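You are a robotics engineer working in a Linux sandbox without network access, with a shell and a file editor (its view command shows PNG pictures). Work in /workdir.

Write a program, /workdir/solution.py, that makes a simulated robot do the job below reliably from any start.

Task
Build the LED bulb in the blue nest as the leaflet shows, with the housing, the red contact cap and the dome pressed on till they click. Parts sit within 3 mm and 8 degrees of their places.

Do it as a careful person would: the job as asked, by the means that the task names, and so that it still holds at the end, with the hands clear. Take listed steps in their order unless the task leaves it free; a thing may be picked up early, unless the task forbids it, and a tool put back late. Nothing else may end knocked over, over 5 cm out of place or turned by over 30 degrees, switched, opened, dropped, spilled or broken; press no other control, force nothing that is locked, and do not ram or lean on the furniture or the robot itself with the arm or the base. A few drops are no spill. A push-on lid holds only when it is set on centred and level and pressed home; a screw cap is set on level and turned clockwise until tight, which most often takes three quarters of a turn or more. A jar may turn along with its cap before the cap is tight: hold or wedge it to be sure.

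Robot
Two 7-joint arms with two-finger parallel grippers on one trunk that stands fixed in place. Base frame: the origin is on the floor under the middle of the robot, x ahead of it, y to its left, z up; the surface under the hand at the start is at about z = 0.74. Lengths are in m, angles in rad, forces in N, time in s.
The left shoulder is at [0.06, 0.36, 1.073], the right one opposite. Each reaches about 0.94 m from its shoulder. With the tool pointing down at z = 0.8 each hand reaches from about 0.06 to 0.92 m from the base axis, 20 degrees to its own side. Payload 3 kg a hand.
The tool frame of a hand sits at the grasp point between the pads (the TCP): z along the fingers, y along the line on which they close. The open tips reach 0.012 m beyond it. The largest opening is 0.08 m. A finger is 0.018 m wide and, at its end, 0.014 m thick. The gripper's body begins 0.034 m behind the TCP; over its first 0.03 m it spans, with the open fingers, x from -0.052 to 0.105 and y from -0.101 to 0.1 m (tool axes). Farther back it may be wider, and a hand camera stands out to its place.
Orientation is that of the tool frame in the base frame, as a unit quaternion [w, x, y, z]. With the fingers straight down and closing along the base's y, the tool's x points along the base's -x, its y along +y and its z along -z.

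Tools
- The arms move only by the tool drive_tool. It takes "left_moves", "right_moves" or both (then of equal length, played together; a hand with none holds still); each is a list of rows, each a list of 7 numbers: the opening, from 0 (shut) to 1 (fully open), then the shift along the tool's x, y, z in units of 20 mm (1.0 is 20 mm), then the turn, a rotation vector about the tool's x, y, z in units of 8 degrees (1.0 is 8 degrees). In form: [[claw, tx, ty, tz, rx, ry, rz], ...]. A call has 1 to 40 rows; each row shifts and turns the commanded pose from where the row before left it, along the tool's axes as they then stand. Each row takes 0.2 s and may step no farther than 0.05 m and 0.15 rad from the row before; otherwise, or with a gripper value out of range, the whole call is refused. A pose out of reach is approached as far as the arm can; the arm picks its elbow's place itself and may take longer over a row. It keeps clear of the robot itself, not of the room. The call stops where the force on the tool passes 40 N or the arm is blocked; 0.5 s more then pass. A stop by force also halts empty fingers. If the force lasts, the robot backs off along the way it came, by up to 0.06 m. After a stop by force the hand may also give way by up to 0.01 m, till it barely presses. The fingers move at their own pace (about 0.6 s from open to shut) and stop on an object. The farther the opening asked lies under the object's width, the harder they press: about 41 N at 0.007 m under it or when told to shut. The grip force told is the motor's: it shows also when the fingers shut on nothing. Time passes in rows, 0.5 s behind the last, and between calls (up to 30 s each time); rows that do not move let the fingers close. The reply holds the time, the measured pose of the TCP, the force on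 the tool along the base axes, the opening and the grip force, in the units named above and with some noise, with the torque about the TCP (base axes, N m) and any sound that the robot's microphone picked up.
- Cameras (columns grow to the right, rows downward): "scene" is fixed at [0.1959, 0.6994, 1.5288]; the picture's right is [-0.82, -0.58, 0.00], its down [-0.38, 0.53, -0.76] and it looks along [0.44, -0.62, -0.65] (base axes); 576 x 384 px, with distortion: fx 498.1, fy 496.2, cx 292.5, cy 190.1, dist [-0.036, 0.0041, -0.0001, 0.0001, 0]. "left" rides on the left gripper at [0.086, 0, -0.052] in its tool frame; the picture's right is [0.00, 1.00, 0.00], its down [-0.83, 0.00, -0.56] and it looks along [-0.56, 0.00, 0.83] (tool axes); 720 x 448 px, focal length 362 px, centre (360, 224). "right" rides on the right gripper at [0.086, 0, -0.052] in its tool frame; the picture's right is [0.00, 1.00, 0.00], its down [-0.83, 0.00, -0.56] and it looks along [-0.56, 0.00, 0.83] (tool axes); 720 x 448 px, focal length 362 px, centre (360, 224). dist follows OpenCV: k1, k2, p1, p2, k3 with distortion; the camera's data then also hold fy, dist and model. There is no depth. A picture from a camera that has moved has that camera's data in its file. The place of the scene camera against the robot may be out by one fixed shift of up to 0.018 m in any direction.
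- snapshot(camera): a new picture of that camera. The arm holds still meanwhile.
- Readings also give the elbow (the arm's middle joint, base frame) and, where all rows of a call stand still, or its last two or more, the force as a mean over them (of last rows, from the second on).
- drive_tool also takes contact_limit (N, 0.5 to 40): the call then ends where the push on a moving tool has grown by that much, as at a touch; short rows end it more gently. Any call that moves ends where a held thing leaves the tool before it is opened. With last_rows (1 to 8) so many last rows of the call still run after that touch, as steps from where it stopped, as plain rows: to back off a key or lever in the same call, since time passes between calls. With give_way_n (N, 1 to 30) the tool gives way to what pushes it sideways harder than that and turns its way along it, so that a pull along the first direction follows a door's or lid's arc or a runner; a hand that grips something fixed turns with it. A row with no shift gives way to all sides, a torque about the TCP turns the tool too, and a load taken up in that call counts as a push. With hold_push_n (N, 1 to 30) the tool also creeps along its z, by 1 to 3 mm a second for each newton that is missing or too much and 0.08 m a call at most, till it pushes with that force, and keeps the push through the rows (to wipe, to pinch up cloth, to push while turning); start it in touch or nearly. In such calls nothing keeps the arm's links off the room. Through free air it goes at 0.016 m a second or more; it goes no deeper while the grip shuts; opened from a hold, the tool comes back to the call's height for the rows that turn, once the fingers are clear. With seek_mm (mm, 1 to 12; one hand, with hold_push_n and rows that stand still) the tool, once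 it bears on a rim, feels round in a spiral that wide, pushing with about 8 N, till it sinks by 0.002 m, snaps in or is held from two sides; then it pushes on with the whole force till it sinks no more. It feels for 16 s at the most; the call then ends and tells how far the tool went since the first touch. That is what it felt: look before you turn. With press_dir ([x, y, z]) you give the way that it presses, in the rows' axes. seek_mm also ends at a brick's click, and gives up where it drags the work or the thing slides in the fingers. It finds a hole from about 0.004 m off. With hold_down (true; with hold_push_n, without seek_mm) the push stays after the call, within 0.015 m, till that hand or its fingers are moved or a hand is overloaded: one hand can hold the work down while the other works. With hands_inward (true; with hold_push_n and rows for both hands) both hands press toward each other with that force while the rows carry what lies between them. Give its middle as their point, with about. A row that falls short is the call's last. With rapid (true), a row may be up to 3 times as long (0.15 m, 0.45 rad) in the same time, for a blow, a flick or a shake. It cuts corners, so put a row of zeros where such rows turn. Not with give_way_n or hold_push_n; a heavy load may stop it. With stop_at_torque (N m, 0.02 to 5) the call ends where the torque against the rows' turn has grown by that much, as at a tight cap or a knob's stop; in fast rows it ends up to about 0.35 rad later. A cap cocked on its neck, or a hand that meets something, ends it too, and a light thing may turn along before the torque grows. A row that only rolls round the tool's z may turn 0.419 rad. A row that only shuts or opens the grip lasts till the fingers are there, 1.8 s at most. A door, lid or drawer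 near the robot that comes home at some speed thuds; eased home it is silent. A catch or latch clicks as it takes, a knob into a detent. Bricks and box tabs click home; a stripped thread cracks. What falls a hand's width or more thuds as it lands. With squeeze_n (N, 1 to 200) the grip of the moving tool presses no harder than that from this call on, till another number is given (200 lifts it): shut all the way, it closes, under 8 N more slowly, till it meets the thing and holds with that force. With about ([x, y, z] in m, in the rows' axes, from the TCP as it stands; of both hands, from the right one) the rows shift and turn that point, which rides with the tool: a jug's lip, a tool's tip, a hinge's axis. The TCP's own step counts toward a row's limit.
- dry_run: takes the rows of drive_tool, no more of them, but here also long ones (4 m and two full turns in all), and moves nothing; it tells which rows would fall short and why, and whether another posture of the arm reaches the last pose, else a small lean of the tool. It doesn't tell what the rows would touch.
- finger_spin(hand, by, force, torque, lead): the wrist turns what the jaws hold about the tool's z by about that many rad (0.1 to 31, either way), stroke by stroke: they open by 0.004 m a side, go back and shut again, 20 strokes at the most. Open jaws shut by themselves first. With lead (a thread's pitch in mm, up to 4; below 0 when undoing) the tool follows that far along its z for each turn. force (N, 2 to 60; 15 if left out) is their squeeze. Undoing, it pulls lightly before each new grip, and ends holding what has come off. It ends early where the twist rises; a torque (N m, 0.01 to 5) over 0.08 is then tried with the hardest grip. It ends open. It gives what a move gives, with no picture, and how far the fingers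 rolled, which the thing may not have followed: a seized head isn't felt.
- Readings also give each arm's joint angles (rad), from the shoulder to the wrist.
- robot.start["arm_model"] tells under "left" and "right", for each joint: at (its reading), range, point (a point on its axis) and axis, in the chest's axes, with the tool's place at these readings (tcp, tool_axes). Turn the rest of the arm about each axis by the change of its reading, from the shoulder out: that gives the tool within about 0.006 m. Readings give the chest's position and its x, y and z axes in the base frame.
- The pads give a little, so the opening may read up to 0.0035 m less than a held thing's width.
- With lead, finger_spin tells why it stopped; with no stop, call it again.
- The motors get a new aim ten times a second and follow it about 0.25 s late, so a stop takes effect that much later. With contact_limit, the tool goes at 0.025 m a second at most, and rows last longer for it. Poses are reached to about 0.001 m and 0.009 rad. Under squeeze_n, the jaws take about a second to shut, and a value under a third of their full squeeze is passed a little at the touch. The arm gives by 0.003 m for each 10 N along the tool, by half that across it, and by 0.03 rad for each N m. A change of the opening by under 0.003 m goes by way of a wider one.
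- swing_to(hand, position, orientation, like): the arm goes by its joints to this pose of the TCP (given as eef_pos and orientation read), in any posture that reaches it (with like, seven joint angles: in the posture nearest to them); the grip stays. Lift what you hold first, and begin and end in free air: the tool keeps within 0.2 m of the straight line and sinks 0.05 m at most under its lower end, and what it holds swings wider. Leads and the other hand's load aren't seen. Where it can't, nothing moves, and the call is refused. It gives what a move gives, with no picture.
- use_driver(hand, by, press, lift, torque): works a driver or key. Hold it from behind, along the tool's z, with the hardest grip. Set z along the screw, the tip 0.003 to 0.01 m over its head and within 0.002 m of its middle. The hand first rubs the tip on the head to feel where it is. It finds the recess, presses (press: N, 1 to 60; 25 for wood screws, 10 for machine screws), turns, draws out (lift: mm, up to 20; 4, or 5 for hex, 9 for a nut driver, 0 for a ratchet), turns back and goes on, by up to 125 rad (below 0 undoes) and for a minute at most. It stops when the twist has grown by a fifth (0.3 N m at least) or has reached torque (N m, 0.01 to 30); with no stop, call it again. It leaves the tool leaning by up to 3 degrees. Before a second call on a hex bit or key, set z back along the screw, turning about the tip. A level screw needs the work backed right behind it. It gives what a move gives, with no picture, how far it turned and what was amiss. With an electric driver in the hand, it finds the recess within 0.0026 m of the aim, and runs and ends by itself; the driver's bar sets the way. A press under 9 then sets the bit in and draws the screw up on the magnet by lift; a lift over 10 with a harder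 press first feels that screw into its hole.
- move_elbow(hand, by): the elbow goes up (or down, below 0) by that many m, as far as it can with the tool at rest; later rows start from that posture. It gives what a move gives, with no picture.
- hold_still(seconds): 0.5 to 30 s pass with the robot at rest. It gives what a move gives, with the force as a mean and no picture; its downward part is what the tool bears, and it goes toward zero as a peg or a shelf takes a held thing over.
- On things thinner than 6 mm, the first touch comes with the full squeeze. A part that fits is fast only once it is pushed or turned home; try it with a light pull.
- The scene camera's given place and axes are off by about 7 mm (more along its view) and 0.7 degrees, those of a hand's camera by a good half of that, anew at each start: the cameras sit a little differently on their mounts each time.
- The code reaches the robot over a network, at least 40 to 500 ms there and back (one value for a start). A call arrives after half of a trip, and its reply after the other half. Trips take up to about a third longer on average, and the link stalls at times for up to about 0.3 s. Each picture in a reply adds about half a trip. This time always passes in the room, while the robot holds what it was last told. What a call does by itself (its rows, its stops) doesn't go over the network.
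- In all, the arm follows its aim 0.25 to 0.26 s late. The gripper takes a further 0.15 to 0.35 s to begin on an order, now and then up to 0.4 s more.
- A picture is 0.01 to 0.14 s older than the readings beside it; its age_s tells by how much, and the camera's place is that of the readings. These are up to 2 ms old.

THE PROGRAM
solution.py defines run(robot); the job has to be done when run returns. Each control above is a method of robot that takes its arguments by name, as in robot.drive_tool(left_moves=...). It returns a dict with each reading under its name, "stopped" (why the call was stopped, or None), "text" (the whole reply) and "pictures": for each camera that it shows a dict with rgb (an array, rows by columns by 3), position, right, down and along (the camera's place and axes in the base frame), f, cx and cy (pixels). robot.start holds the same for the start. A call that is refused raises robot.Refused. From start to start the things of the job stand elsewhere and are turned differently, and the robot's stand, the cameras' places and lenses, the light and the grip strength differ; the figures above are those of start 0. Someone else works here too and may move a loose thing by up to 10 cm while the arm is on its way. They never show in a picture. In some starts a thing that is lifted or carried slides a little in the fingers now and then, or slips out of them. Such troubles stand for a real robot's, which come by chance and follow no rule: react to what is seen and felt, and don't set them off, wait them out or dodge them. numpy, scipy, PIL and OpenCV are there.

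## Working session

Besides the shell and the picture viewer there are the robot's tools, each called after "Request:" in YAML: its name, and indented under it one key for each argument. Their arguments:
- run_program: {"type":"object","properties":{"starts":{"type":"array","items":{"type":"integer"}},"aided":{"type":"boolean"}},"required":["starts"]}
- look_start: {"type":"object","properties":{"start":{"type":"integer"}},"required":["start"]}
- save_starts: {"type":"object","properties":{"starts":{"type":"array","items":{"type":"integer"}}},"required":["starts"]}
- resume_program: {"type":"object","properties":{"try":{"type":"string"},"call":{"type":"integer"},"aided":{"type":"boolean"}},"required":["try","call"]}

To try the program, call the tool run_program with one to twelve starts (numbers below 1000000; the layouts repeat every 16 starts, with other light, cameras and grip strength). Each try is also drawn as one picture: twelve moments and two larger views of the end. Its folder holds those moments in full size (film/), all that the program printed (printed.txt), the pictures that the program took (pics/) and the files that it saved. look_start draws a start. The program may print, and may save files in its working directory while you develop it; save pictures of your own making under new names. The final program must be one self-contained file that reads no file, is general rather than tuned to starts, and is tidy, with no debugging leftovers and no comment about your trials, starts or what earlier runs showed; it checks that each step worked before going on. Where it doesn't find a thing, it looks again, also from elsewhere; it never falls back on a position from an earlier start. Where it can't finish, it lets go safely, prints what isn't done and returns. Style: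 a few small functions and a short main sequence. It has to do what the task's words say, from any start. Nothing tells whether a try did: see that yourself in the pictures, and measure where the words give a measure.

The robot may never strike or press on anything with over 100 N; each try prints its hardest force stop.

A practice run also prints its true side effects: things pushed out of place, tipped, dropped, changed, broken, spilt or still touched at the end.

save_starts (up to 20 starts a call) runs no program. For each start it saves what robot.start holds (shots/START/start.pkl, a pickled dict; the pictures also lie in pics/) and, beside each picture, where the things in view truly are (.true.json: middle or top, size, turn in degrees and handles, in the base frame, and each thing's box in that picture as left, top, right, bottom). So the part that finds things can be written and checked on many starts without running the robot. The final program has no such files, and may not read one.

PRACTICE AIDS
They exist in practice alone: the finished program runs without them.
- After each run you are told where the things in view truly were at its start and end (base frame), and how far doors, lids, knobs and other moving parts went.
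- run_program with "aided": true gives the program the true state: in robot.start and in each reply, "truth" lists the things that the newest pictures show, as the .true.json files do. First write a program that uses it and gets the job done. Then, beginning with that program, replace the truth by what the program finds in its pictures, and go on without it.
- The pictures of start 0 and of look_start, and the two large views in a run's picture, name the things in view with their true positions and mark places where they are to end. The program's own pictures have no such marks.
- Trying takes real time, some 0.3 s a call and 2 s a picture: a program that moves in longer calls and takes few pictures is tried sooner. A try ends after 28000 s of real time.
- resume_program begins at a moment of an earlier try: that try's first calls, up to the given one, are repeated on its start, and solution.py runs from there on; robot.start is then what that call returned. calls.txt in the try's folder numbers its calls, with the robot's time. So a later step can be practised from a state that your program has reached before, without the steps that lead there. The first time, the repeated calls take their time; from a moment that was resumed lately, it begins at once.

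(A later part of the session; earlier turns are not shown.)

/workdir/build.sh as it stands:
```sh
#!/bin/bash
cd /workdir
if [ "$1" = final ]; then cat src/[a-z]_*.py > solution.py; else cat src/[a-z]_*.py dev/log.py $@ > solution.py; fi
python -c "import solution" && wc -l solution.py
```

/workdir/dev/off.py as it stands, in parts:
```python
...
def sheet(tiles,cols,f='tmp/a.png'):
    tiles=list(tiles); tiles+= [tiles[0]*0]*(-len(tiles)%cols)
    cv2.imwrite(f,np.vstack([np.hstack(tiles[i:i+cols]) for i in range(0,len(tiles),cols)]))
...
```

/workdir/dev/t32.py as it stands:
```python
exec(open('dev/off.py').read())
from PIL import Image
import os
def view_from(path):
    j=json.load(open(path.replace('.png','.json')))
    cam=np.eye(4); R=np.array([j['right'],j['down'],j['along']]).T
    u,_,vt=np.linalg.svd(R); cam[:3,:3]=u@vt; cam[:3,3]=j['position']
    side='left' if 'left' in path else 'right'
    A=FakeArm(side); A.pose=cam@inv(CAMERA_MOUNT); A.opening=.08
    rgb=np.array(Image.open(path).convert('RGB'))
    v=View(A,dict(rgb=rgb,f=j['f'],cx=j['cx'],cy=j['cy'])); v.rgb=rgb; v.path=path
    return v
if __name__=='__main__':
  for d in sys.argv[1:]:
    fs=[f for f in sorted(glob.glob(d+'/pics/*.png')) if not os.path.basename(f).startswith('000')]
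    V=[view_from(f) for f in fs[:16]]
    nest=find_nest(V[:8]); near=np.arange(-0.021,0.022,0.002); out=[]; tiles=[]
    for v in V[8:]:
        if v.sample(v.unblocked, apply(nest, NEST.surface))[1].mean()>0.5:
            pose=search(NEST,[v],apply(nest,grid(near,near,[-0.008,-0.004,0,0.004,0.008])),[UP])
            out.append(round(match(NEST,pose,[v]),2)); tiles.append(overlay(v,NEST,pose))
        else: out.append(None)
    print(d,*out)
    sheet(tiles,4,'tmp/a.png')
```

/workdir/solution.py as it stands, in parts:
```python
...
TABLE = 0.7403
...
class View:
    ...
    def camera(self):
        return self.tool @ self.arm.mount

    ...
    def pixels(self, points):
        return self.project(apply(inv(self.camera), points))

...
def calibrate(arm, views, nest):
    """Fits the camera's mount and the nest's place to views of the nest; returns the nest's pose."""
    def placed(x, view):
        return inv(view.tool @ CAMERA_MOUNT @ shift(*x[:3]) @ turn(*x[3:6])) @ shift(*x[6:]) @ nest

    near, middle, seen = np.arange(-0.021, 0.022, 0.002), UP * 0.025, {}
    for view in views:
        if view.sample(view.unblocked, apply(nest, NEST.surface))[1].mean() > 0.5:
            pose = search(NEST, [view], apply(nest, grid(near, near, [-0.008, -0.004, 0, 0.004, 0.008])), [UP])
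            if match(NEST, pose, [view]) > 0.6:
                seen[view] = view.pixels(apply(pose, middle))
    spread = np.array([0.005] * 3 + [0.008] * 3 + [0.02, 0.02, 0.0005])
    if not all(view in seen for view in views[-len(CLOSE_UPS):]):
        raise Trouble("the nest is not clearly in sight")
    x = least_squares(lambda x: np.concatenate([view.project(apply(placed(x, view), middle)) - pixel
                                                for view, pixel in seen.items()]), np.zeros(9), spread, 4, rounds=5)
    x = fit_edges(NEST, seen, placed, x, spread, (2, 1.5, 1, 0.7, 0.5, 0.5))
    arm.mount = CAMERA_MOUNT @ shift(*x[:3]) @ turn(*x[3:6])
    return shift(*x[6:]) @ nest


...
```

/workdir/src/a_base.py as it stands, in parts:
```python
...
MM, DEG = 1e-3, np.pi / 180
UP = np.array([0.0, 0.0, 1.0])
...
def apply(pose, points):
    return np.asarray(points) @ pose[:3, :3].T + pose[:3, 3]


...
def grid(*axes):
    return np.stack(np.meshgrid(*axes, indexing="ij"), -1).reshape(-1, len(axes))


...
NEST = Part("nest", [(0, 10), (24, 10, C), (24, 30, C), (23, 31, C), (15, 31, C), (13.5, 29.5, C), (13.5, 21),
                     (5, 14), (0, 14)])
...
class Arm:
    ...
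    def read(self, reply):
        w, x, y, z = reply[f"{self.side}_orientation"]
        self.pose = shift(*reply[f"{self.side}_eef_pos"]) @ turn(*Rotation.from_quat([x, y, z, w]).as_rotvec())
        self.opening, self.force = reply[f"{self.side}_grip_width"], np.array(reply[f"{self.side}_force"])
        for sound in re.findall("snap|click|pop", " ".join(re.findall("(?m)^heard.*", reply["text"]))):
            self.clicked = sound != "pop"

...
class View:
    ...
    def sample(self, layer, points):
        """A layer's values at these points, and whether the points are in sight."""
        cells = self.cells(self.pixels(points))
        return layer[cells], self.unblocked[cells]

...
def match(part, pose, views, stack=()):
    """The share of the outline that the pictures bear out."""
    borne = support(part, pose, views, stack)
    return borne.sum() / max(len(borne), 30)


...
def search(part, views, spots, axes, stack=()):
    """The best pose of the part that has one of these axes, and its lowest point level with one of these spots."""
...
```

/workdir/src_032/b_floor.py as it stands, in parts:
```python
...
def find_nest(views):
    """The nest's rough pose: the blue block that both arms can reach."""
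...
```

Request:
save_starts:
  starts: [305,307]

```text
shots/305: start.pkl, pics/000_scene.true.json, pics/000_right.true.json, pics/000_left.true.json
shots/307: start.pkl, pics/000_scene.true.json, pics/000_right.true.json, pics/000_left.true.json
```

```bash
cd /workdir && cat > dev/t34.py <<'EOF'
exec(open('dev/off.py').read())
from PIL import Image
im=Image.new('RGB',(360*4,224*6))
for i,s in enumerate(range(300,312)):
    for k,side in enumerate(('left','right')):
        p=Image.open(f'runs/032_start{s}/pics/000_{side}.png').convert('RGB').resize((360,224),Image.LANCZOS)
        im.paste(p,((i%2*2+k)*360,(i//2)*224))
im.save('tmp/a.png')
EOF
python dev/t34.py
```

```text
(no output)
```

View /workdir/tmp/a.png

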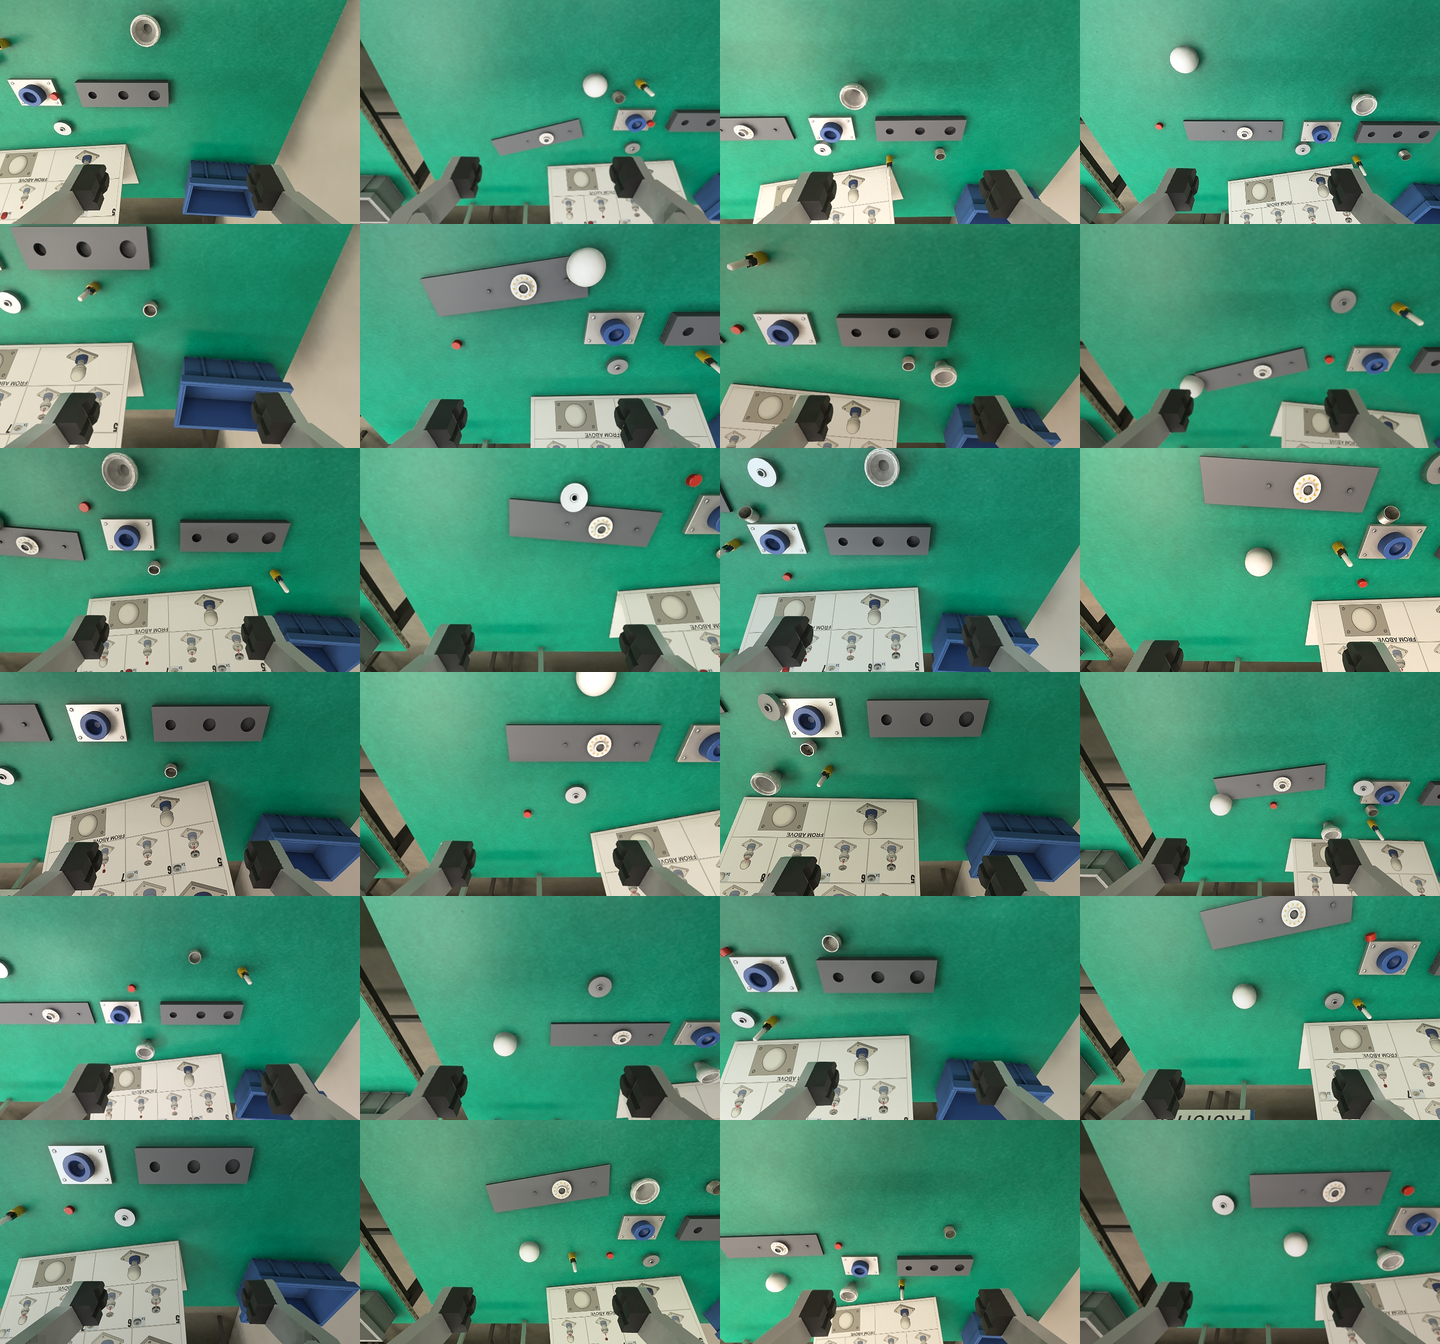

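```bash
cd /workdir && nproc && cat > dev/t35.py <<'EOF'
import sys
args=sys.argv[1:]; sys.argv=sys.argv[:1]
__name__='x'
exec(open('dev/t32.py').read())
__name__='__main__'
from multiprocessing import Pool
cv2.setNumThreads(1)
def one(d):
    fs=[f for f in sorted(glob.glob(d+'/pics/*.png')) if not os.path.basename(f).startswith('000')]
    if len(fs)<16 or [('left' in f) for f in fs[:16]]!=[True]*4+[False]*8+[True]*4: 
        if len(fs)<12 or [('left' in f) for f in fs[:12]]!=[True]*4+[False]*8: return d+' skip'
    V=[view_from(f) for f in fs[:16]]
    nest=find_nest(V[:8]); out=[]
    for v in V[8:]:
        if v.sample(v.unblocked, apply(nest, NEST.surface))[1].mean()>0.5:
            near=np.arange(-0.021,0.022,0.002)
            a=search(NEST,[v],apply(nest,grid(near,near,[-0.008,-0.004,0,0.004,0.008])),[UP])
            near=np.arange(-0.036,0.037,0.002)
            b=search(NEST,[v],apply(nest,grid(near,near,np.arange(-0.02,0.021,0.004))),[UP])
            off=(b[:3,3]-nest[:3,3])/MM
            out.append((match(NEST,a,[v]),match(NEST,b,[v]),abs(off[:2]).max(),off[2]))
    o=np.array(out)
    return f"{d[5:]} old {o[:,0].min():.2f} wide {o[:,1].min():.2f} xy {o[:,2].max():.0f} z {o[:,3].min():.0f}..{o[:,3].max():.0f}"
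ds=sum((sorted(glob.glob('runs/'+a+'*')) for a in args),[])
with Pool(4) as p:
    for r in p.imap(one,ds): print(r,flush=True)
EOF
export OMP_NUM_THREADS=1; time python dev/t35.py 032 031 030 029
```

```text
2
032_start300 old 0.76 wide 0.76 xy 8 z -11..-2
032_start301 old 0.85 wide 0.85 xy 8 z -5..3
032_start302 old 0.84 wide 0.85 xy 8 z 4..6
032_start303 old 0.75 wide 0.75 xy 4 z -6..1
032_start304 old 0.83 wide 0.82 xy 7 z -4..5
032_start305 old 0.41 wide 0.85 xy 6 z 4..15
032_start306 old 0.84 wide 0.84 xy 9 z -2..2
032_start307 old 0.36 wide 0.86 xy 9 z -3..12
032_start308 old 0.85 wide 0.85 xy 13 z 1..6
032_start309 old 0.85 wide 0.85 xy 6 z -5..5
032_start310 old 0.83 wide 0.83 xy 6 z -6..-1
032_start311 old 0.80 wide 0.80 xy 3 z -5..0
031_start256 old 0.80 wide 0.80 xy 6 z -3..0
031_start257 old 0.83 wide 0.84 xy 10 z -9..-3
031_start258 old 0.87 wide 0.87 xy 7 z -5..7
031_start259 old 0.89 wide 0.89 xy 8 z -2..2
031_start260 old 0.87 wide 0.86 xy 7 z 2..5
031_start261 old 0.83 wide 0.83 xy 9 z -7..1
031_start262 old 0.81 wide 0.81 xy 6 z 3..7
031_start263 old 0.83 wide 0.83 xy 4 z -6..7
031_start264 old 0.77 wide 0.77 xy 8 z -4..7
031_start265 old 0.89 wide 0.88 xy 6 z -4..6
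031_start266 old 0.83 wide 0.83 xy 5 z -2..2
031_start267 old 0.79 wide 0.80 xy 5 z -8..1
030_start243 old 0.81 wide 0.81 xy 7 z -2..0
030_start244 old 0.81 wide 0.81 xy 12 z 2..4
030_start245 old 0.80 wide 0.80 xy 9 z 2..7
030_start246 old 0.86 wide 0.86 xy 16 z -10..6
030_start247 old 0.80 wide 0.80 xy 7 z -3..5
030_start248 old 0.86 wide 0.86 xy 7 z 2..6
030_start249 old 0.77 wide 0.77 xy 5 z -4..5
030_start250 old 0.85 wide 0.85 xy 4 z -2..3
030_start251 old 0.86 wide 0.85 xy 9 z 1..4
030_start252 old 0.83 wide 0.83 xy 8 z -2..0
030_start253 old 0.82 wide 0.82 xy 17 z -6..3
030_start255 old 0.83 wide 0.84 xy 6 z 0..9
029_start238 old 0.80 wide 0.79 xy 7 z -7..-2
029_start239 old 0.75 wide 0.75 xy 5 z -0..6
029_start240 old 0.85 wide 0.85 xy 6 z -5..-2
029_start241 old 0.75 wide 0.75 xy 5 z -7..3
029_start242 old 0.83 wide 0.83 xy 8 z -8..-4
029_start254 old 0.81 wide 0.81 xy 3 z -1..0
real	7m33.578s
user	14m29.856s
sys	0m16.797s
```

```bash
cd /workdir && cat dev/ed.py | head -20 && grep -n "np.arange(-0.021, 0.022, 0.002)\|-0.008, -0.004, 0, 0.004, 0.008" src/*.py && python - <<'EOF'
import glob
for f in glob.glob('/workdir/src/*.py'):
    s=open(f).read(); t=s
    t=t.replace("near, middle, seen = np.arange(-0.021, 0.022, 0.002), UP * 0.025, {}","near, middle, seen = np.arange(-0.024, 0.025, 0.002), UP * 0.025, {}")
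    t=t.replace("grid(near, near, [-0.008, -0.004, 0, 0.004, 0.008])","grid(near, near, near[::2])")
    if t!=s: open(f,'w').write(t); print('changed',f)
EOF
./build.sh final && diff solution.py runs/032_start307/solution.py; python -m pyflakes solution.py 2>&1 | head; python -c "import ast;ast.parse(open('solution.py').read())"; cp -r src src_033
```

```text
def sub(f,*pairs):
    s=open(f).read()
    for a,b in pairs:
        assert s.count(a)==1,(f,a,s.count(a))
        s=s.replace(a,b)
    open(f,'w').write(s)
def block(f,start,end,new):
    s=open(f).read(); assert s.count(start)==1,(start,s.count(start)); i=s.index(start); j=s.index(end,i+1)
    open(f,'w').write(s[:i]+new+s[j:])
src/b_floor.py:56:    near, middle, seen = np.arange(-0.021, 0.022, 0.002), UP * 0.025, {}
src/b_floor.py:59:            pose = search(NEST, [view], apply(nest, grid(near, near, [-0.008, -0.004, 0, 0.004, 0.008])), [UP])
changed /workdir/src/b_floor.py
1295 solution.py
637c637
<     near, middle, seen = np.arange(-0.024, 0.025, 0.002), UP * 0.025, {}
---
>     near, middle, seen = np.arange(-0.021, 0.022, 0.002), UP * 0.025, {}
640c640
<             pose = search(NEST, [view], apply(nest, grid(near, near, near[::2])), [UP])
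---
>             pose = search(NEST, [view], apply(nest, grid(near, near, [-0.008, -0.004, 0, 0.004, 0.008])), [UP])
python3.13: No module named pyflakes
```

Request:
run_program:
  starts: [312,313,314,315,316,317,318,319,320,321,322,323]

```text
start 312: the program ran to its end; ended at 513 s after 248 calls; force stops 0; side effects: none; picture: runs/034_start312/film.png
truly, at the start (base frame, m): screw shell middle [0.566, -0.072, 0.753], turned -59.0 degrees; driver middle [0.658, 0.029, 0.774], turned -126.0 degrees; heat sink middle [0.626, -0.481, 0.748], turned 99.0 degrees; diode board middle [0.637, -0.236, 0.759], turned -88.0 degrees; lamp housing middle [0.552, 0.202, 0.764], turned 108.0 degrees; contact cap middle [0.714, 0.029, 0.745], turned 105.0 degrees; opal dome middle [0.516, -0.212, 0.761], turned 10.0 degrees; drilled parts holder middle [0.64, 0.16, 0.749], turned -90.0 degrees; pegged parts holder middle [0.638, -0.266, 0.75], turned -88.0 degrees
truly, at the end (base frame, m): screw shell middle [0.64, -0.05, 0.767], turned -63.0 degrees; heat sink middle [0.64, -0.05, 0.822], turned 147.0 degrees; diode board middle [0.64, -0.049, 0.831], turned -75.0 degrees; lamp housing middle [0.64, -0.05, 0.795], turned 88.0 degrees; contact cap middle [0.64, -0.05, 0.841], turned 69.0 degrees; opal dome middle [0.64, -0.05, 0.834], turned 23.0 degrees; pegged parts holder middle [0.638, -0.266, 0.75], turned -88.0 degrees; drilled parts holder middle [0.64, 0.16, 0.749], turned -90.0 degrees
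The bulb is built.

start 313: the program ran to its end; ended at 458 s after 259 calls; force stops 0; side effects: none; picture: runs/034_start313/film.png
truly, at the start (base frame, m): screw shell middle [0.644, 0.295, 0.753], turned -2.0 degrees; driver middle [0.492, 0.032, 0.774], turned -7.0 degrees; heat sink middle [0.46, -0.15, 0.748], turned 113.0 degrees; diode board middle [0.614, -0.229, 0.759], turned -83.0 degrees; lamp housing middle [0.74, 0.193, 0.764], turned 28.0 degrees; contact cap middle [0.517, -0.022, 0.745], turned -125.0 degrees; opal dome middle [0.52, -0.363, 0.761], turned 114.0 degrees; pegged parts holder middle [0.618, -0.259, 0.75], turned -83.0 degrees; drilled parts holder middle [0.59, 0.16, 0.749], turned -90.0 degrees; leaflet middle [0.83, -0.125, 0.873], turned -104.0 degrees
truly, at the end (base frame, m): screw shell middle [0.59, -0.05, 0.767], turned -39.0 degrees; driver middle [0.59, -0.049, 0.807], turned -21.0 degrees; heat sink middle [0.59, -0.05, 0.822], turned 112.0 degrees; lamp housing middle [0.59, -0.05, 0.795], turned 5.0 degrees; contact cap middle [0.59, -0.049, 0.841], turned -123.0 degrees; opal dome middle [0.59, -0.05, 0.834], turned 144.0 degrees; pegged parts holder middle [0.618, -0.259, 0.75], turned -83.0 degrees; drilled parts holder middle [0.59, 0.16, 0.749], turned -90.0 degrees
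The bulb is built.

start 314: the program ran to its end; ended at 472 s after 253 calls; force stops 0; side effects: none; picture: runs/034_start314/film.png
truly, at the start (base frame, m): screw shell middle [0.77, 0.161, 0.753], turned -46.0 degrees; driver middle [0.777, 0.113, 0.774], turned 56.0 degrees; heat sink middle [0.616, -0.109, 0.755], turned -142.0 degrees; diode board middle [0.594, -0.288, 0.759], turned -76.0 degrees; lamp housing middle [0.519, 0.122, 0.764], turned -10.0 degrees; contact cap middle [0.734, -0.282, 0.745], turned 27.0 degrees; opal dome middle [0.475, -0.377, 0.761], turned 82.0 degrees; pegged parts holder middle [0.601, -0.317, 0.75], turned -76.0 degrees; drilled parts holder middle [0.577, 0.124, 0.749], turned -69.0 degrees
truly, at the end (base frame, m): screw shell middle [0.64, -0.05, 0.767], turned -39.0 degrees; driver middle [0.64, -0.05, 0.807], turned 33.0 degrees; heat sink middle [0.64, -0.05, 0.822], turned 175.0 degrees; lamp housing middle [0.64, -0.05, 0.795], turned -16.0 degrees; contact cap middle [0.64, -0.05, 0.841], turned 51.0 degrees; opal dome middle [0.64, -0.05, 0.834], turned 110.0 degrees; pegged parts holder middle [0.601, -0.317, 0.75], turned -76.0 degrees
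The bulb is built.

start 315: the program ran to its end; ended at 435 s after 249 calls; force stops 0; side effects: none; picture: runs/034_start315/film.png
truly, at the start (base frame, m): screw shell middle [0.634, 0.064, 0.753], turned 147.0 degrees; driver middle [0.521, -0.163, 0.774], turned 70.0 degrees; heat sink middle [0.534, -0.29, 0.748], turned 64.0 degrees; diode board middle [0.659, -0.208, 0.759], turned -80.0 degrees; lamp housing middle [0.713, 0.055, 0.764], turned -121.0 degrees; contact cap middle [0.704, -0.054, 0.745], turned -125.0 degrees; opal dome middle [0.645, -0.432, 0.761], turned 172.0 degrees; pegged parts holder middle [0.665, -0.237, 0.75], turned -80.0 degrees; drilled parts holder middle [0.64, 0.21, 0.749], turned -90.0 degrees
truly, at the end (base frame, m): screw shell middle [0.64, 0.0, 0.767], turned 143.0 degrees; diode board middle [0.64, 0.0, 0.831], turned -64.0 degrees; lamp housing middle [0.64, 0.0, 0.795], turned -132.0 degrees; contact cap middle [0.64, 0.0, 0.841], turned -94.0 degrees; opal dome middle [0.64, 0.0, 0.834], turned -157.0 degrees; drilled parts holder middle [0.64, 0.21, 0.749], turned -90.0 degrees; pegged parts holder middle [0.665, -0.237, 0.75], turned -80.0 degrees
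The bulb is built.

start 316: the program ran to its end; ended at 604 s after 295 calls; force stops 0; side effects: none; picture: runs/034_start316/film.png
truly, at the start (base frame, m): screw shell middle [0.661, -0.116, 0.753], turned -14.0 degrees; driver middle [0.626, -0.068, 0.774], turned -53.0 degrees; heat sink middle [0.847, -0.024, 0.748], turned 66.0 degrees; diode board middle [0.802, -0.293, 0.759], turned -72.0 degrees; lamp housing middle [0.597, 0.229, 0.764], turned -158.0 degrees; contact cap middle [0.745, -0.005, 0.755], turned -62.0 degrees; opal dome middle [0.631, -0.179, 0.761], turned 92.0 degrees; drilled parts holder middle [0.74, 0.16, 0.749], turned -90.0 degrees; pegged parts holder middle [0.811, -0.321, 0.75], turned -72.0 degrees
truly, at the end (base frame, m): screw shell middle [0.74, -0.05, 0.767], turned 24.0 degrees; lamp housing middle [0.74, -0.05, 0.795], turned -177.0 degrees; contact cap middle [0.74, -0.05, 0.841], turned -99.0 degrees; opal dome middle [0.74, -0.05, 0.834], turned 102.0 degrees
The bulb is built.

start 317: the program ran to its end; ended at 534 s after 296 calls; force stops 0; side effects: none; picture: runs/034_start317/film.png
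truly, at the start (base frame, m): screw shell middle [0.723, 0.368, 0.753], turned -169.0 degrees; driver middle [0.75, 0.234, 0.774], turned 11.0 degrees; heat sink middle [0.706, 0.059, 0.748], turned 127.0 degrees; diode board middle [0.64, -0.11, 0.759], turned -90.0 degrees; lamp housing middle [0.533, 0.173, 0.764], turned 142.0 degrees; contact cap middle [0.623, -0.344, 0.745], turned 20.0 degrees; opal dome middle [0.437, -0.23, 0.761], turned -104.0 degrees; pegged parts holder middle [0.64, -0.14, 0.75], turned -90.0 degrees; drilled parts holder middle [0.64, 0.31, 0.749], turned -90.0 degrees
truly, at the end (base frame, m): screw shell middle [0.64, 0.1, 0.767], turned 167.0 degrees; driver middle [0.639, 0.1, 0.807], turned 2.0 degrees; heat sink middle [0.639, 0.1, 0.822], turned 87.0 degrees; diode board middle [0.639, 0.1, 0.831], turned -82.0 degrees; lamp housing middle [0.64, 0.1, 0.795], turned 133.0 degrees; opal dome middle [0.64, 0.1, 0.834], turned -81.0 degrees; drilled parts holder middle [0.64, 0.31, 0.749], turned -90.0 degrees
Setback: the screw shell is not where it was seen.
The bulb is built.

start 318: the program ran to its end; ended at 554 s after 302 calls; force stops 0; side effects: none; picture: runs/034_start318/film.png
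truly, at the start (base frame, m): screw shell middle [0.697, 0.209, 0.753], turned 24.0 degrees; driver middle [0.656, 0.105, 0.774], turned -43.0 degrees; heat sink middle [0.686, -0.069, 0.748], turned 6.0 degrees; diode board middle [0.506, -0.265, 0.759], turned -82.0 degrees; lamp housing middle [0.494, 0.18, 0.764], turned -121.0 degrees; contact cap middle [0.628, -0.408, 0.745], turned -105.0 degrees; opal dome middle [0.473, -0.168, 0.767], turned 34.0 degrees; pegged parts holder middle [0.51, -0.295, 0.75], turned -82.0 degrees; drilled parts holder middle [0.59, 0.11, 0.749], turned -90.0 degrees; small parts crate middle [0.92, 0.38, 0.785], turned -96.0 degrees; leaflet middle [0.888, -0.05, 0.873], turned -89.0 degrees
truly, at the end (base frame, m): screw shell middle [0.59, -0.1, 0.767], turned -17.0 degrees; heat sink middle [0.59, -0.101, 0.822], turned -29.0 degrees; diode board middle [0.59, -0.101, 0.831], turned -72.0 degrees; lamp housing middle [0.59, -0.1, 0.795], turned -133.0 degrees; contact cap middle [0.59, -0.101, 0.841], turned -80.0 degrees; opal dome middle [0.59, -0.101, 0.834], turned 25.0 degrees; pegged parts holder middle [0.51, -0.295, 0.75], turned -82.0 degrees
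Setback: the dome is not where it was seen.
The bulb is built.

start 319: the program ran to its end; ended at 547 s after 256 calls; force stops 0; side effects: none; picture: runs/034_start319/film.png
truly, at the start (base frame, m): screw shell middle [0.82, 0.289, 0.753], turned 42.0 degrees; driver middle [0.609, 0.054, 0.774], turned 163.0 degrees; heat sink middle [0.596, -0.056, 0.748], turned -46.0 degrees; diode board middle [0.772, -0.202, 0.759], turned -73.0 degrees; lamp housing middle [0.835, 0.363, 0.764], turned -46.0 degrees; contact cap middle [0.741, -0.049, 0.745], turned 13.0 degrees; opal dome middle [0.822, -0.381, 0.765], turned 83.0 degrees; drilled parts holder middle [0.74, 0.26, 0.749], turned -90.0 degrees; pegged parts holder middle [0.781, -0.231, 0.75], turned -73.0 degrees
truly, at the end (base frame, m): screw shell middle [0.74, 0.05, 0.767], turned -12.0 degrees; driver middle [0.739, 0.05, 0.807], turned 169.0 degrees; heat sink middle [0.739, 0.05, 0.822], turned -25.0 degrees; lamp housing middle [0.74, 0.05, 0.795], turned -70.0 degrees; contact cap middle [0.739, 0.05, 0.841], turned -1.0 degrees; opal dome middle [0.74, 0.05, 0.834], turned 175.0 degrees; drilled parts holder middle [0.74, 0.26, 0.749], turned -90.0 degrees
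The bulb is built.

start 320: the program ran to its end; ended at 480 s after 277 calls; force stops 0; side effects: none; picture: runs/034_start320/film.png
truly, at the start (base frame, m): screw shell middle [0.716, 0.197, 0.753], turned 103.0 degrees; driver middle [0.739, 0.478, 0.774], turned 54.0 degrees; heat sink middle [0.608, -0.116, 0.753], turned 177.0 degrees; diode board middle [0.661, -0.063, 0.759], turned -95.0 degrees; lamp housing middle [0.519, 0.163, 0.764], turned 130.0 degrees; contact cap middle [0.582, 0.075, 0.745], turned 51.0 degrees; opal dome middle [0.478, -0.244, 0.761], turned 114.0 degrees; pegged parts holder middle [0.658, -0.093, 0.75], turned -95.0 degrees; drilled parts holder middle [0.64, 0.36, 0.749], turned -90.0 degrees
truly, at the end (base frame, m): screw shell middle [0.64, 0.15, 0.767], turned 99.0 degrees; heat sink middle [0.64, 0.149, 0.822], turned 166.0 degrees; diode board middle [0.64, 0.15, 0.831], turned -93.0 degrees; lamp housing middle [0.64, 0.15, 0.795], turned 141.0 degrees; contact cap middle [0.64, 0.15, 0.841], turned 15.0 degrees; drilled parts holder middle [0.64, 0.36, 0.749], turned -90.0 degrees
The bulb is built.

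start 321: the program ran to its end; ended at 611 s after 274 calls; force stops 0; side effects: none; picture: runs/034_start321/film.png
truly, at the start (base frame, m): screw shell middle [0.537, -0.031, 0.752], turned 98.0 degrees; driver middle [0.6, -0.097, 0.774], turned -36.0 degrees; heat sink middle [0.462, 0.023, 0.748], turned 148.0 degrees; diode board middle [0.492, -0.174, 0.759], turned -93.0 degrees; lamp housing middle [0.452, 0.228, 0.764], turned 149.0 degrees; contact cap middle [0.693, -0.019, 0.745], turned 50.0 degrees; opal dome middle [0.634, -0.25, 0.761], turned 38.0 degrees; pegged parts holder middle [0.49, -0.204, 0.75], turned -93.0 degrees; drilled parts holder middle [0.59, 0.21, 0.749], turned -90.0 degrees; leaflet middle [0.837, 0.096, 0.873], turned -87.0 degrees
truly, at the end (base frame, m): screw shell middle [0.59, 0.0, 0.767], turned 132.0 degrees; heat sink middle [0.589, -0.002, 0.822], turned 158.0 degrees; diode board middle [0.589, -0.002, 0.831], turned -90.0 degrees; lamp housing middle [0.589, -0.001, 0.795], turned 128.0 degrees; contact cap middle [0.589, -0.002, 0.841], turned 50.0 degrees; opal dome middle [0.589, -0.002, 0.834], turned 57.0 degrees; pegged parts holder middle [0.49, -0.204, 0.75], turned -93.0 degrees; drilled parts holder middle [0.59, 0.21, 0.749], turned -90.0 degrees
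The bulb is built.

start 322: the program ran to its end; ended at 545 s after 248 calls; force stops 0; side effects: none; picture: runs/034_start322/film.png
truly, at the start (base frame, m): screw shell middle [0.688, 0.236, 0.753], turned -139.0 degrees; driver middle [0.472, 0.38, 0.774], turned 139.0 degrees; heat sink middle [0.703, -0.139, 0.748], turned 21.0 degrees; diode board middle [0.59, -0.11, 0.759], turned -90.0 degrees; lamp housing middle [0.393, 0.193, 0.764], turned 173.0 degrees; contact cap middle [0.763, -0.245, 0.745], turned 95.0 degrees; opal dome middle [0.481, -0.134, 0.761], turned 64.0 degrees; pegged parts holder middle [0.59, -0.14, 0.75], turned -90.0 degrees; drilled parts holder middle [0.59, 0.31, 0.749], turned -90.0 degrees; leaflet middle [0.871, 0.143, 0.873], turned -75.0 degrees
truly, at the end (base frame, m): screw shell middle [0.59, 0.1, 0.767], turned -149.0 degrees; lamp housing middle [0.59, 0.1, 0.795], turned 177.0 degrees; opal dome middle [0.59, 0.1, 0.834], turned 53.0 degrees; drilled parts holder middle [0.59, 0.31, 0.749], turned -90.0 degrees; pegged parts holder middle [0.59, -0.14, 0.75], turned -90.0 degrees
The bulb is built.

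start 323: the program ran to its end; ended at 539 s after 279 calls; force stops 0; side effects: none; picture: runs/034_start323/film.png
truly, at the start (base frame, m): screw shell middle [0.694, 0.032, 0.753], turned -114.0 degrees; driver middle [0.749, 0.055, 0.774], turned 104.0 degrees; heat sink middle [0.619, -0.014, 0.754], turned 61.0 degrees; diode board middle [0.61, -0.214, 0.759], turned -81.0 degrees; lamp housing middle [0.763, -0.068, 0.764], turned -37.0 degrees; contact cap middle [0.686, -0.231, 0.745], turned -2.0 degrees; opal dome middle [0.675, -0.371, 0.765], turned 56.0 degrees; drilled parts holder middle [0.64, 0.26, 0.749], turned -90.0 degrees; pegged parts holder middle [0.615, -0.244, 0.75], turned -81.0 degrees; leaflet middle [0.925, 0.04, 0.873], turned -92.0 degrees
truly, at the end (base frame, m): screw shell middle [0.64, 0.05, 0.767], turned -112.0 degrees; lamp housing middle [0.64, 0.05, 0.795], turned -32.0 degrees; opal dome middle [0.64, 0.05, 0.834], turned 121.0 degrees; drilled parts holder middle [0.64, 0.26, 0.749], turned -90.0 degrees; pegged parts holder middle [0.615, -0.244, 0.75], turned -81.0 degrees
The bulb is built.
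```

```bash
cd /workdir && cmp solution.py runs/034_start312/solution.py && echo "same file as tested" && cat > dev/t36.py <<'EOF'
import sys
sys.argv=sys.argv[:1]
__name__='x'
exec(open('dev/t32.py').read())
nests={312:(.64,-.05),313:(.59,-.05),314:(.64,-.05),315:(.64,0),316:(.74,-.05),317:(.64,.1),318:(.59,-.1),319:(.74,.05),320:(.64,.15),321:(.59,0),322:(.59,.1),323:(.64,.05)}
def crop(v,p,size=235):
    c=v.pixels(p); half=0.052*v.focal/norm(p-v.camera[:3,3]); z=size/2/half
    return cv2.warpAffine(v.rgb[:,:,::-1].copy(),np.array([[-z,0,size/2+z*c[0]],[0,-z,size/2+z*c[1]]]),(size,size),flags=cv2.INTER_CUBIC)
tiles=[]
for s,(x,y) in nests.items():
    fs=sorted(glob.glob(f'runs/034_start{s}/pics/*.png')); p=np.array([x,y,TABLE+.09])
    V=[view_from(f) for f in fs[-22:] if 'scene' not in f]
    aimed=[v for v in V if norm(v.pixels(np.array([x,y,TABLE+.106]))-v.centre)<6]
    for v in (aimed[-1],V[-1]):
        t=crop(v,p); cv2.putText(t,f'{s} {os.path.basename(v.path)[:3]}',(4,16),0,.55,(0,255,255),2); tiles.append(t)
sheet(tiles,6,'tmp/a.png')
EOF
python dev/t36.py; grep -h . runs/034_start*/printed.txt | sort | uniq -c
```

```text
same file as tested
      1 Setback: the dome is not where it was seen.
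      1 Setback: the screw shell is not where it was seen.
     12 The bulb is built.
```

View /workdir/tmp/a.png

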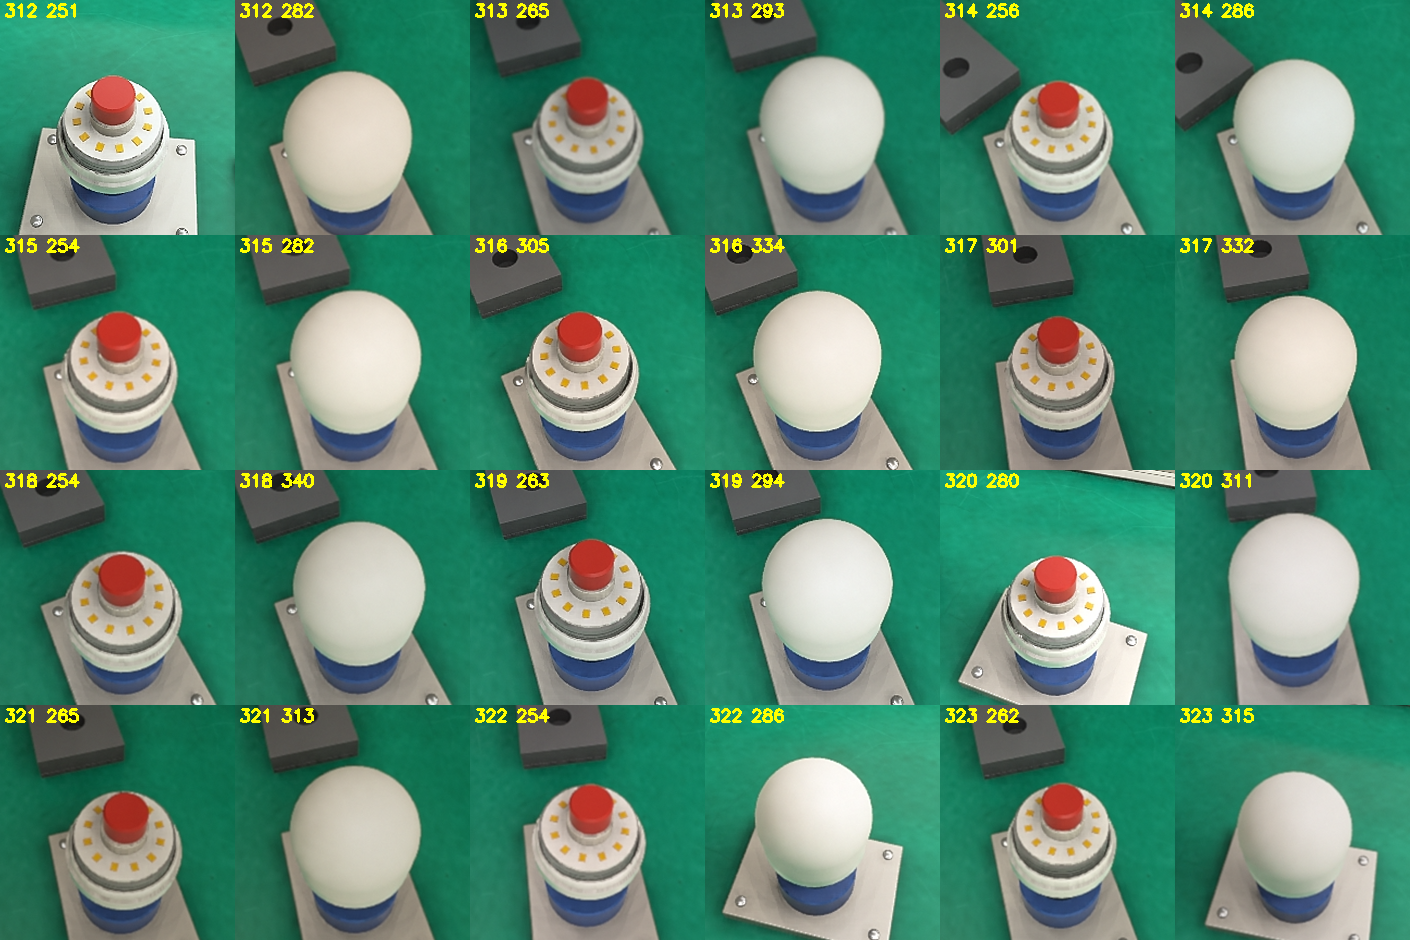

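```bash
cd /workdir && cat > dev/t37.py <<'EOF'
import sys
sys.argv=sys.argv[:1]
__name__='x'
exec(open('dev/t32.py').read())
tiles=[]
for s,p,lo,hi in ((317,(0.723,0.368,0.753),0,130),(318,(0.473,-0.168,0.767),0,330)):
    p=np.array(p); row=[]
    for f in sorted(glob.glob(f'runs/034_start{s}/pics/*.png')):
        n=int(os.path.basename(f)[:3])
        if 'scene' in f or not lo<=n<=hi or (s==318 and 35<n<225): continue
        v=view_from(f); c=v.pixels(p); d=apply(inv(v.camera),p)[2]
        if d>.05 and 40<c[0]<680 and 30<c[1]<400:
            size=200; half=0.12*v.focal/d; z=size/2/half
            t=cv2.warpAffine(v.rgb[:,:,::-1].copy(),np.array([[-z,0,size/2+z*c[0]],[0,-z,size/2+z*c[1]]]),(size,size),flags=cv2.INTER_AREA)
            cv2.drawMarker(t,(100,100),(255,0,255),cv2.MARKER_CROSS,10,1)
            cv2.putText(t,f'{s} {os.path.basename(f)[:5]}',(4,16),0,.5,(0,255,255),2); row.append(t)
    row=row[:21]; row+=[row[0]*0]*(-len(row)%7); tiles+=row
sheet(tiles,7,'tmp/a.png')
EOF
python dev/t37.py
```

```text
(no output)
```

View /workdir/tmp/a.png

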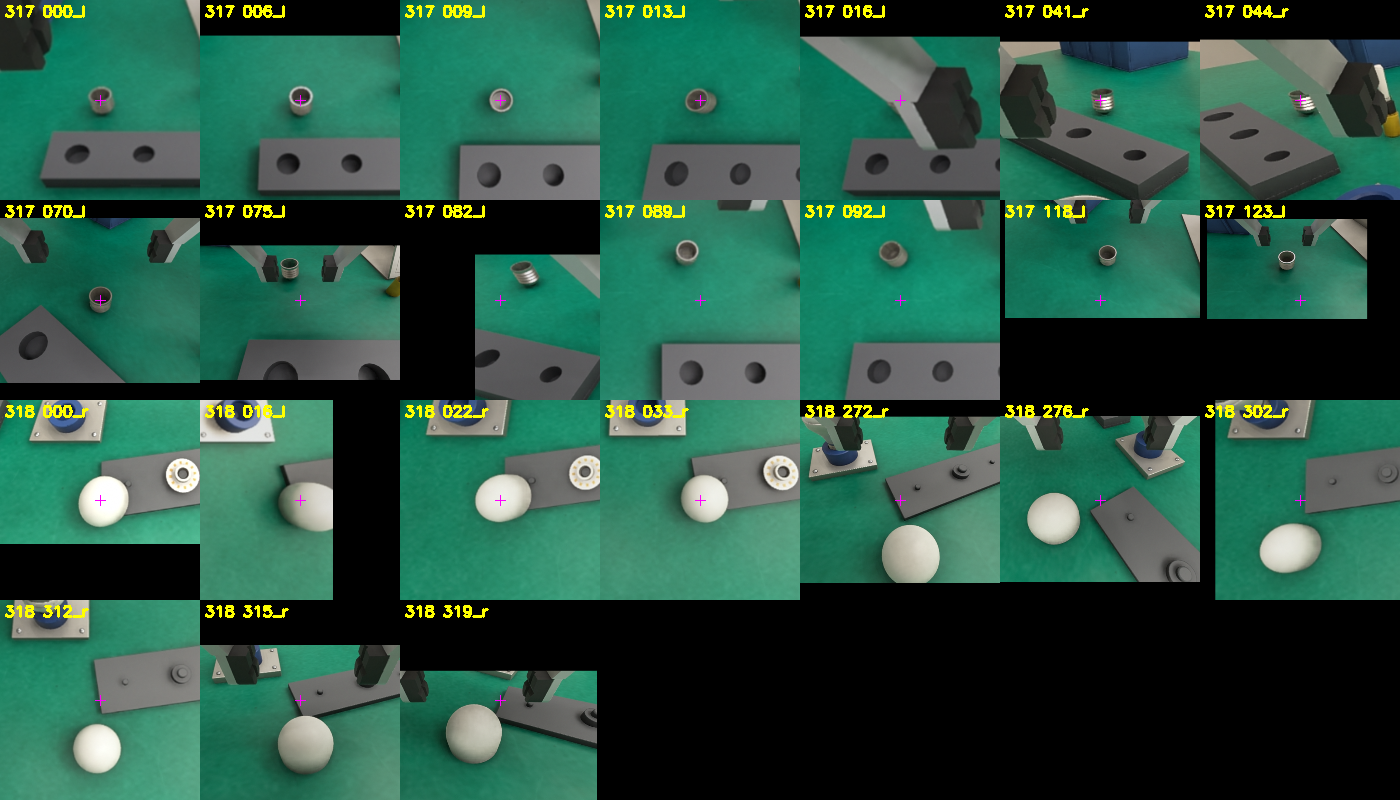

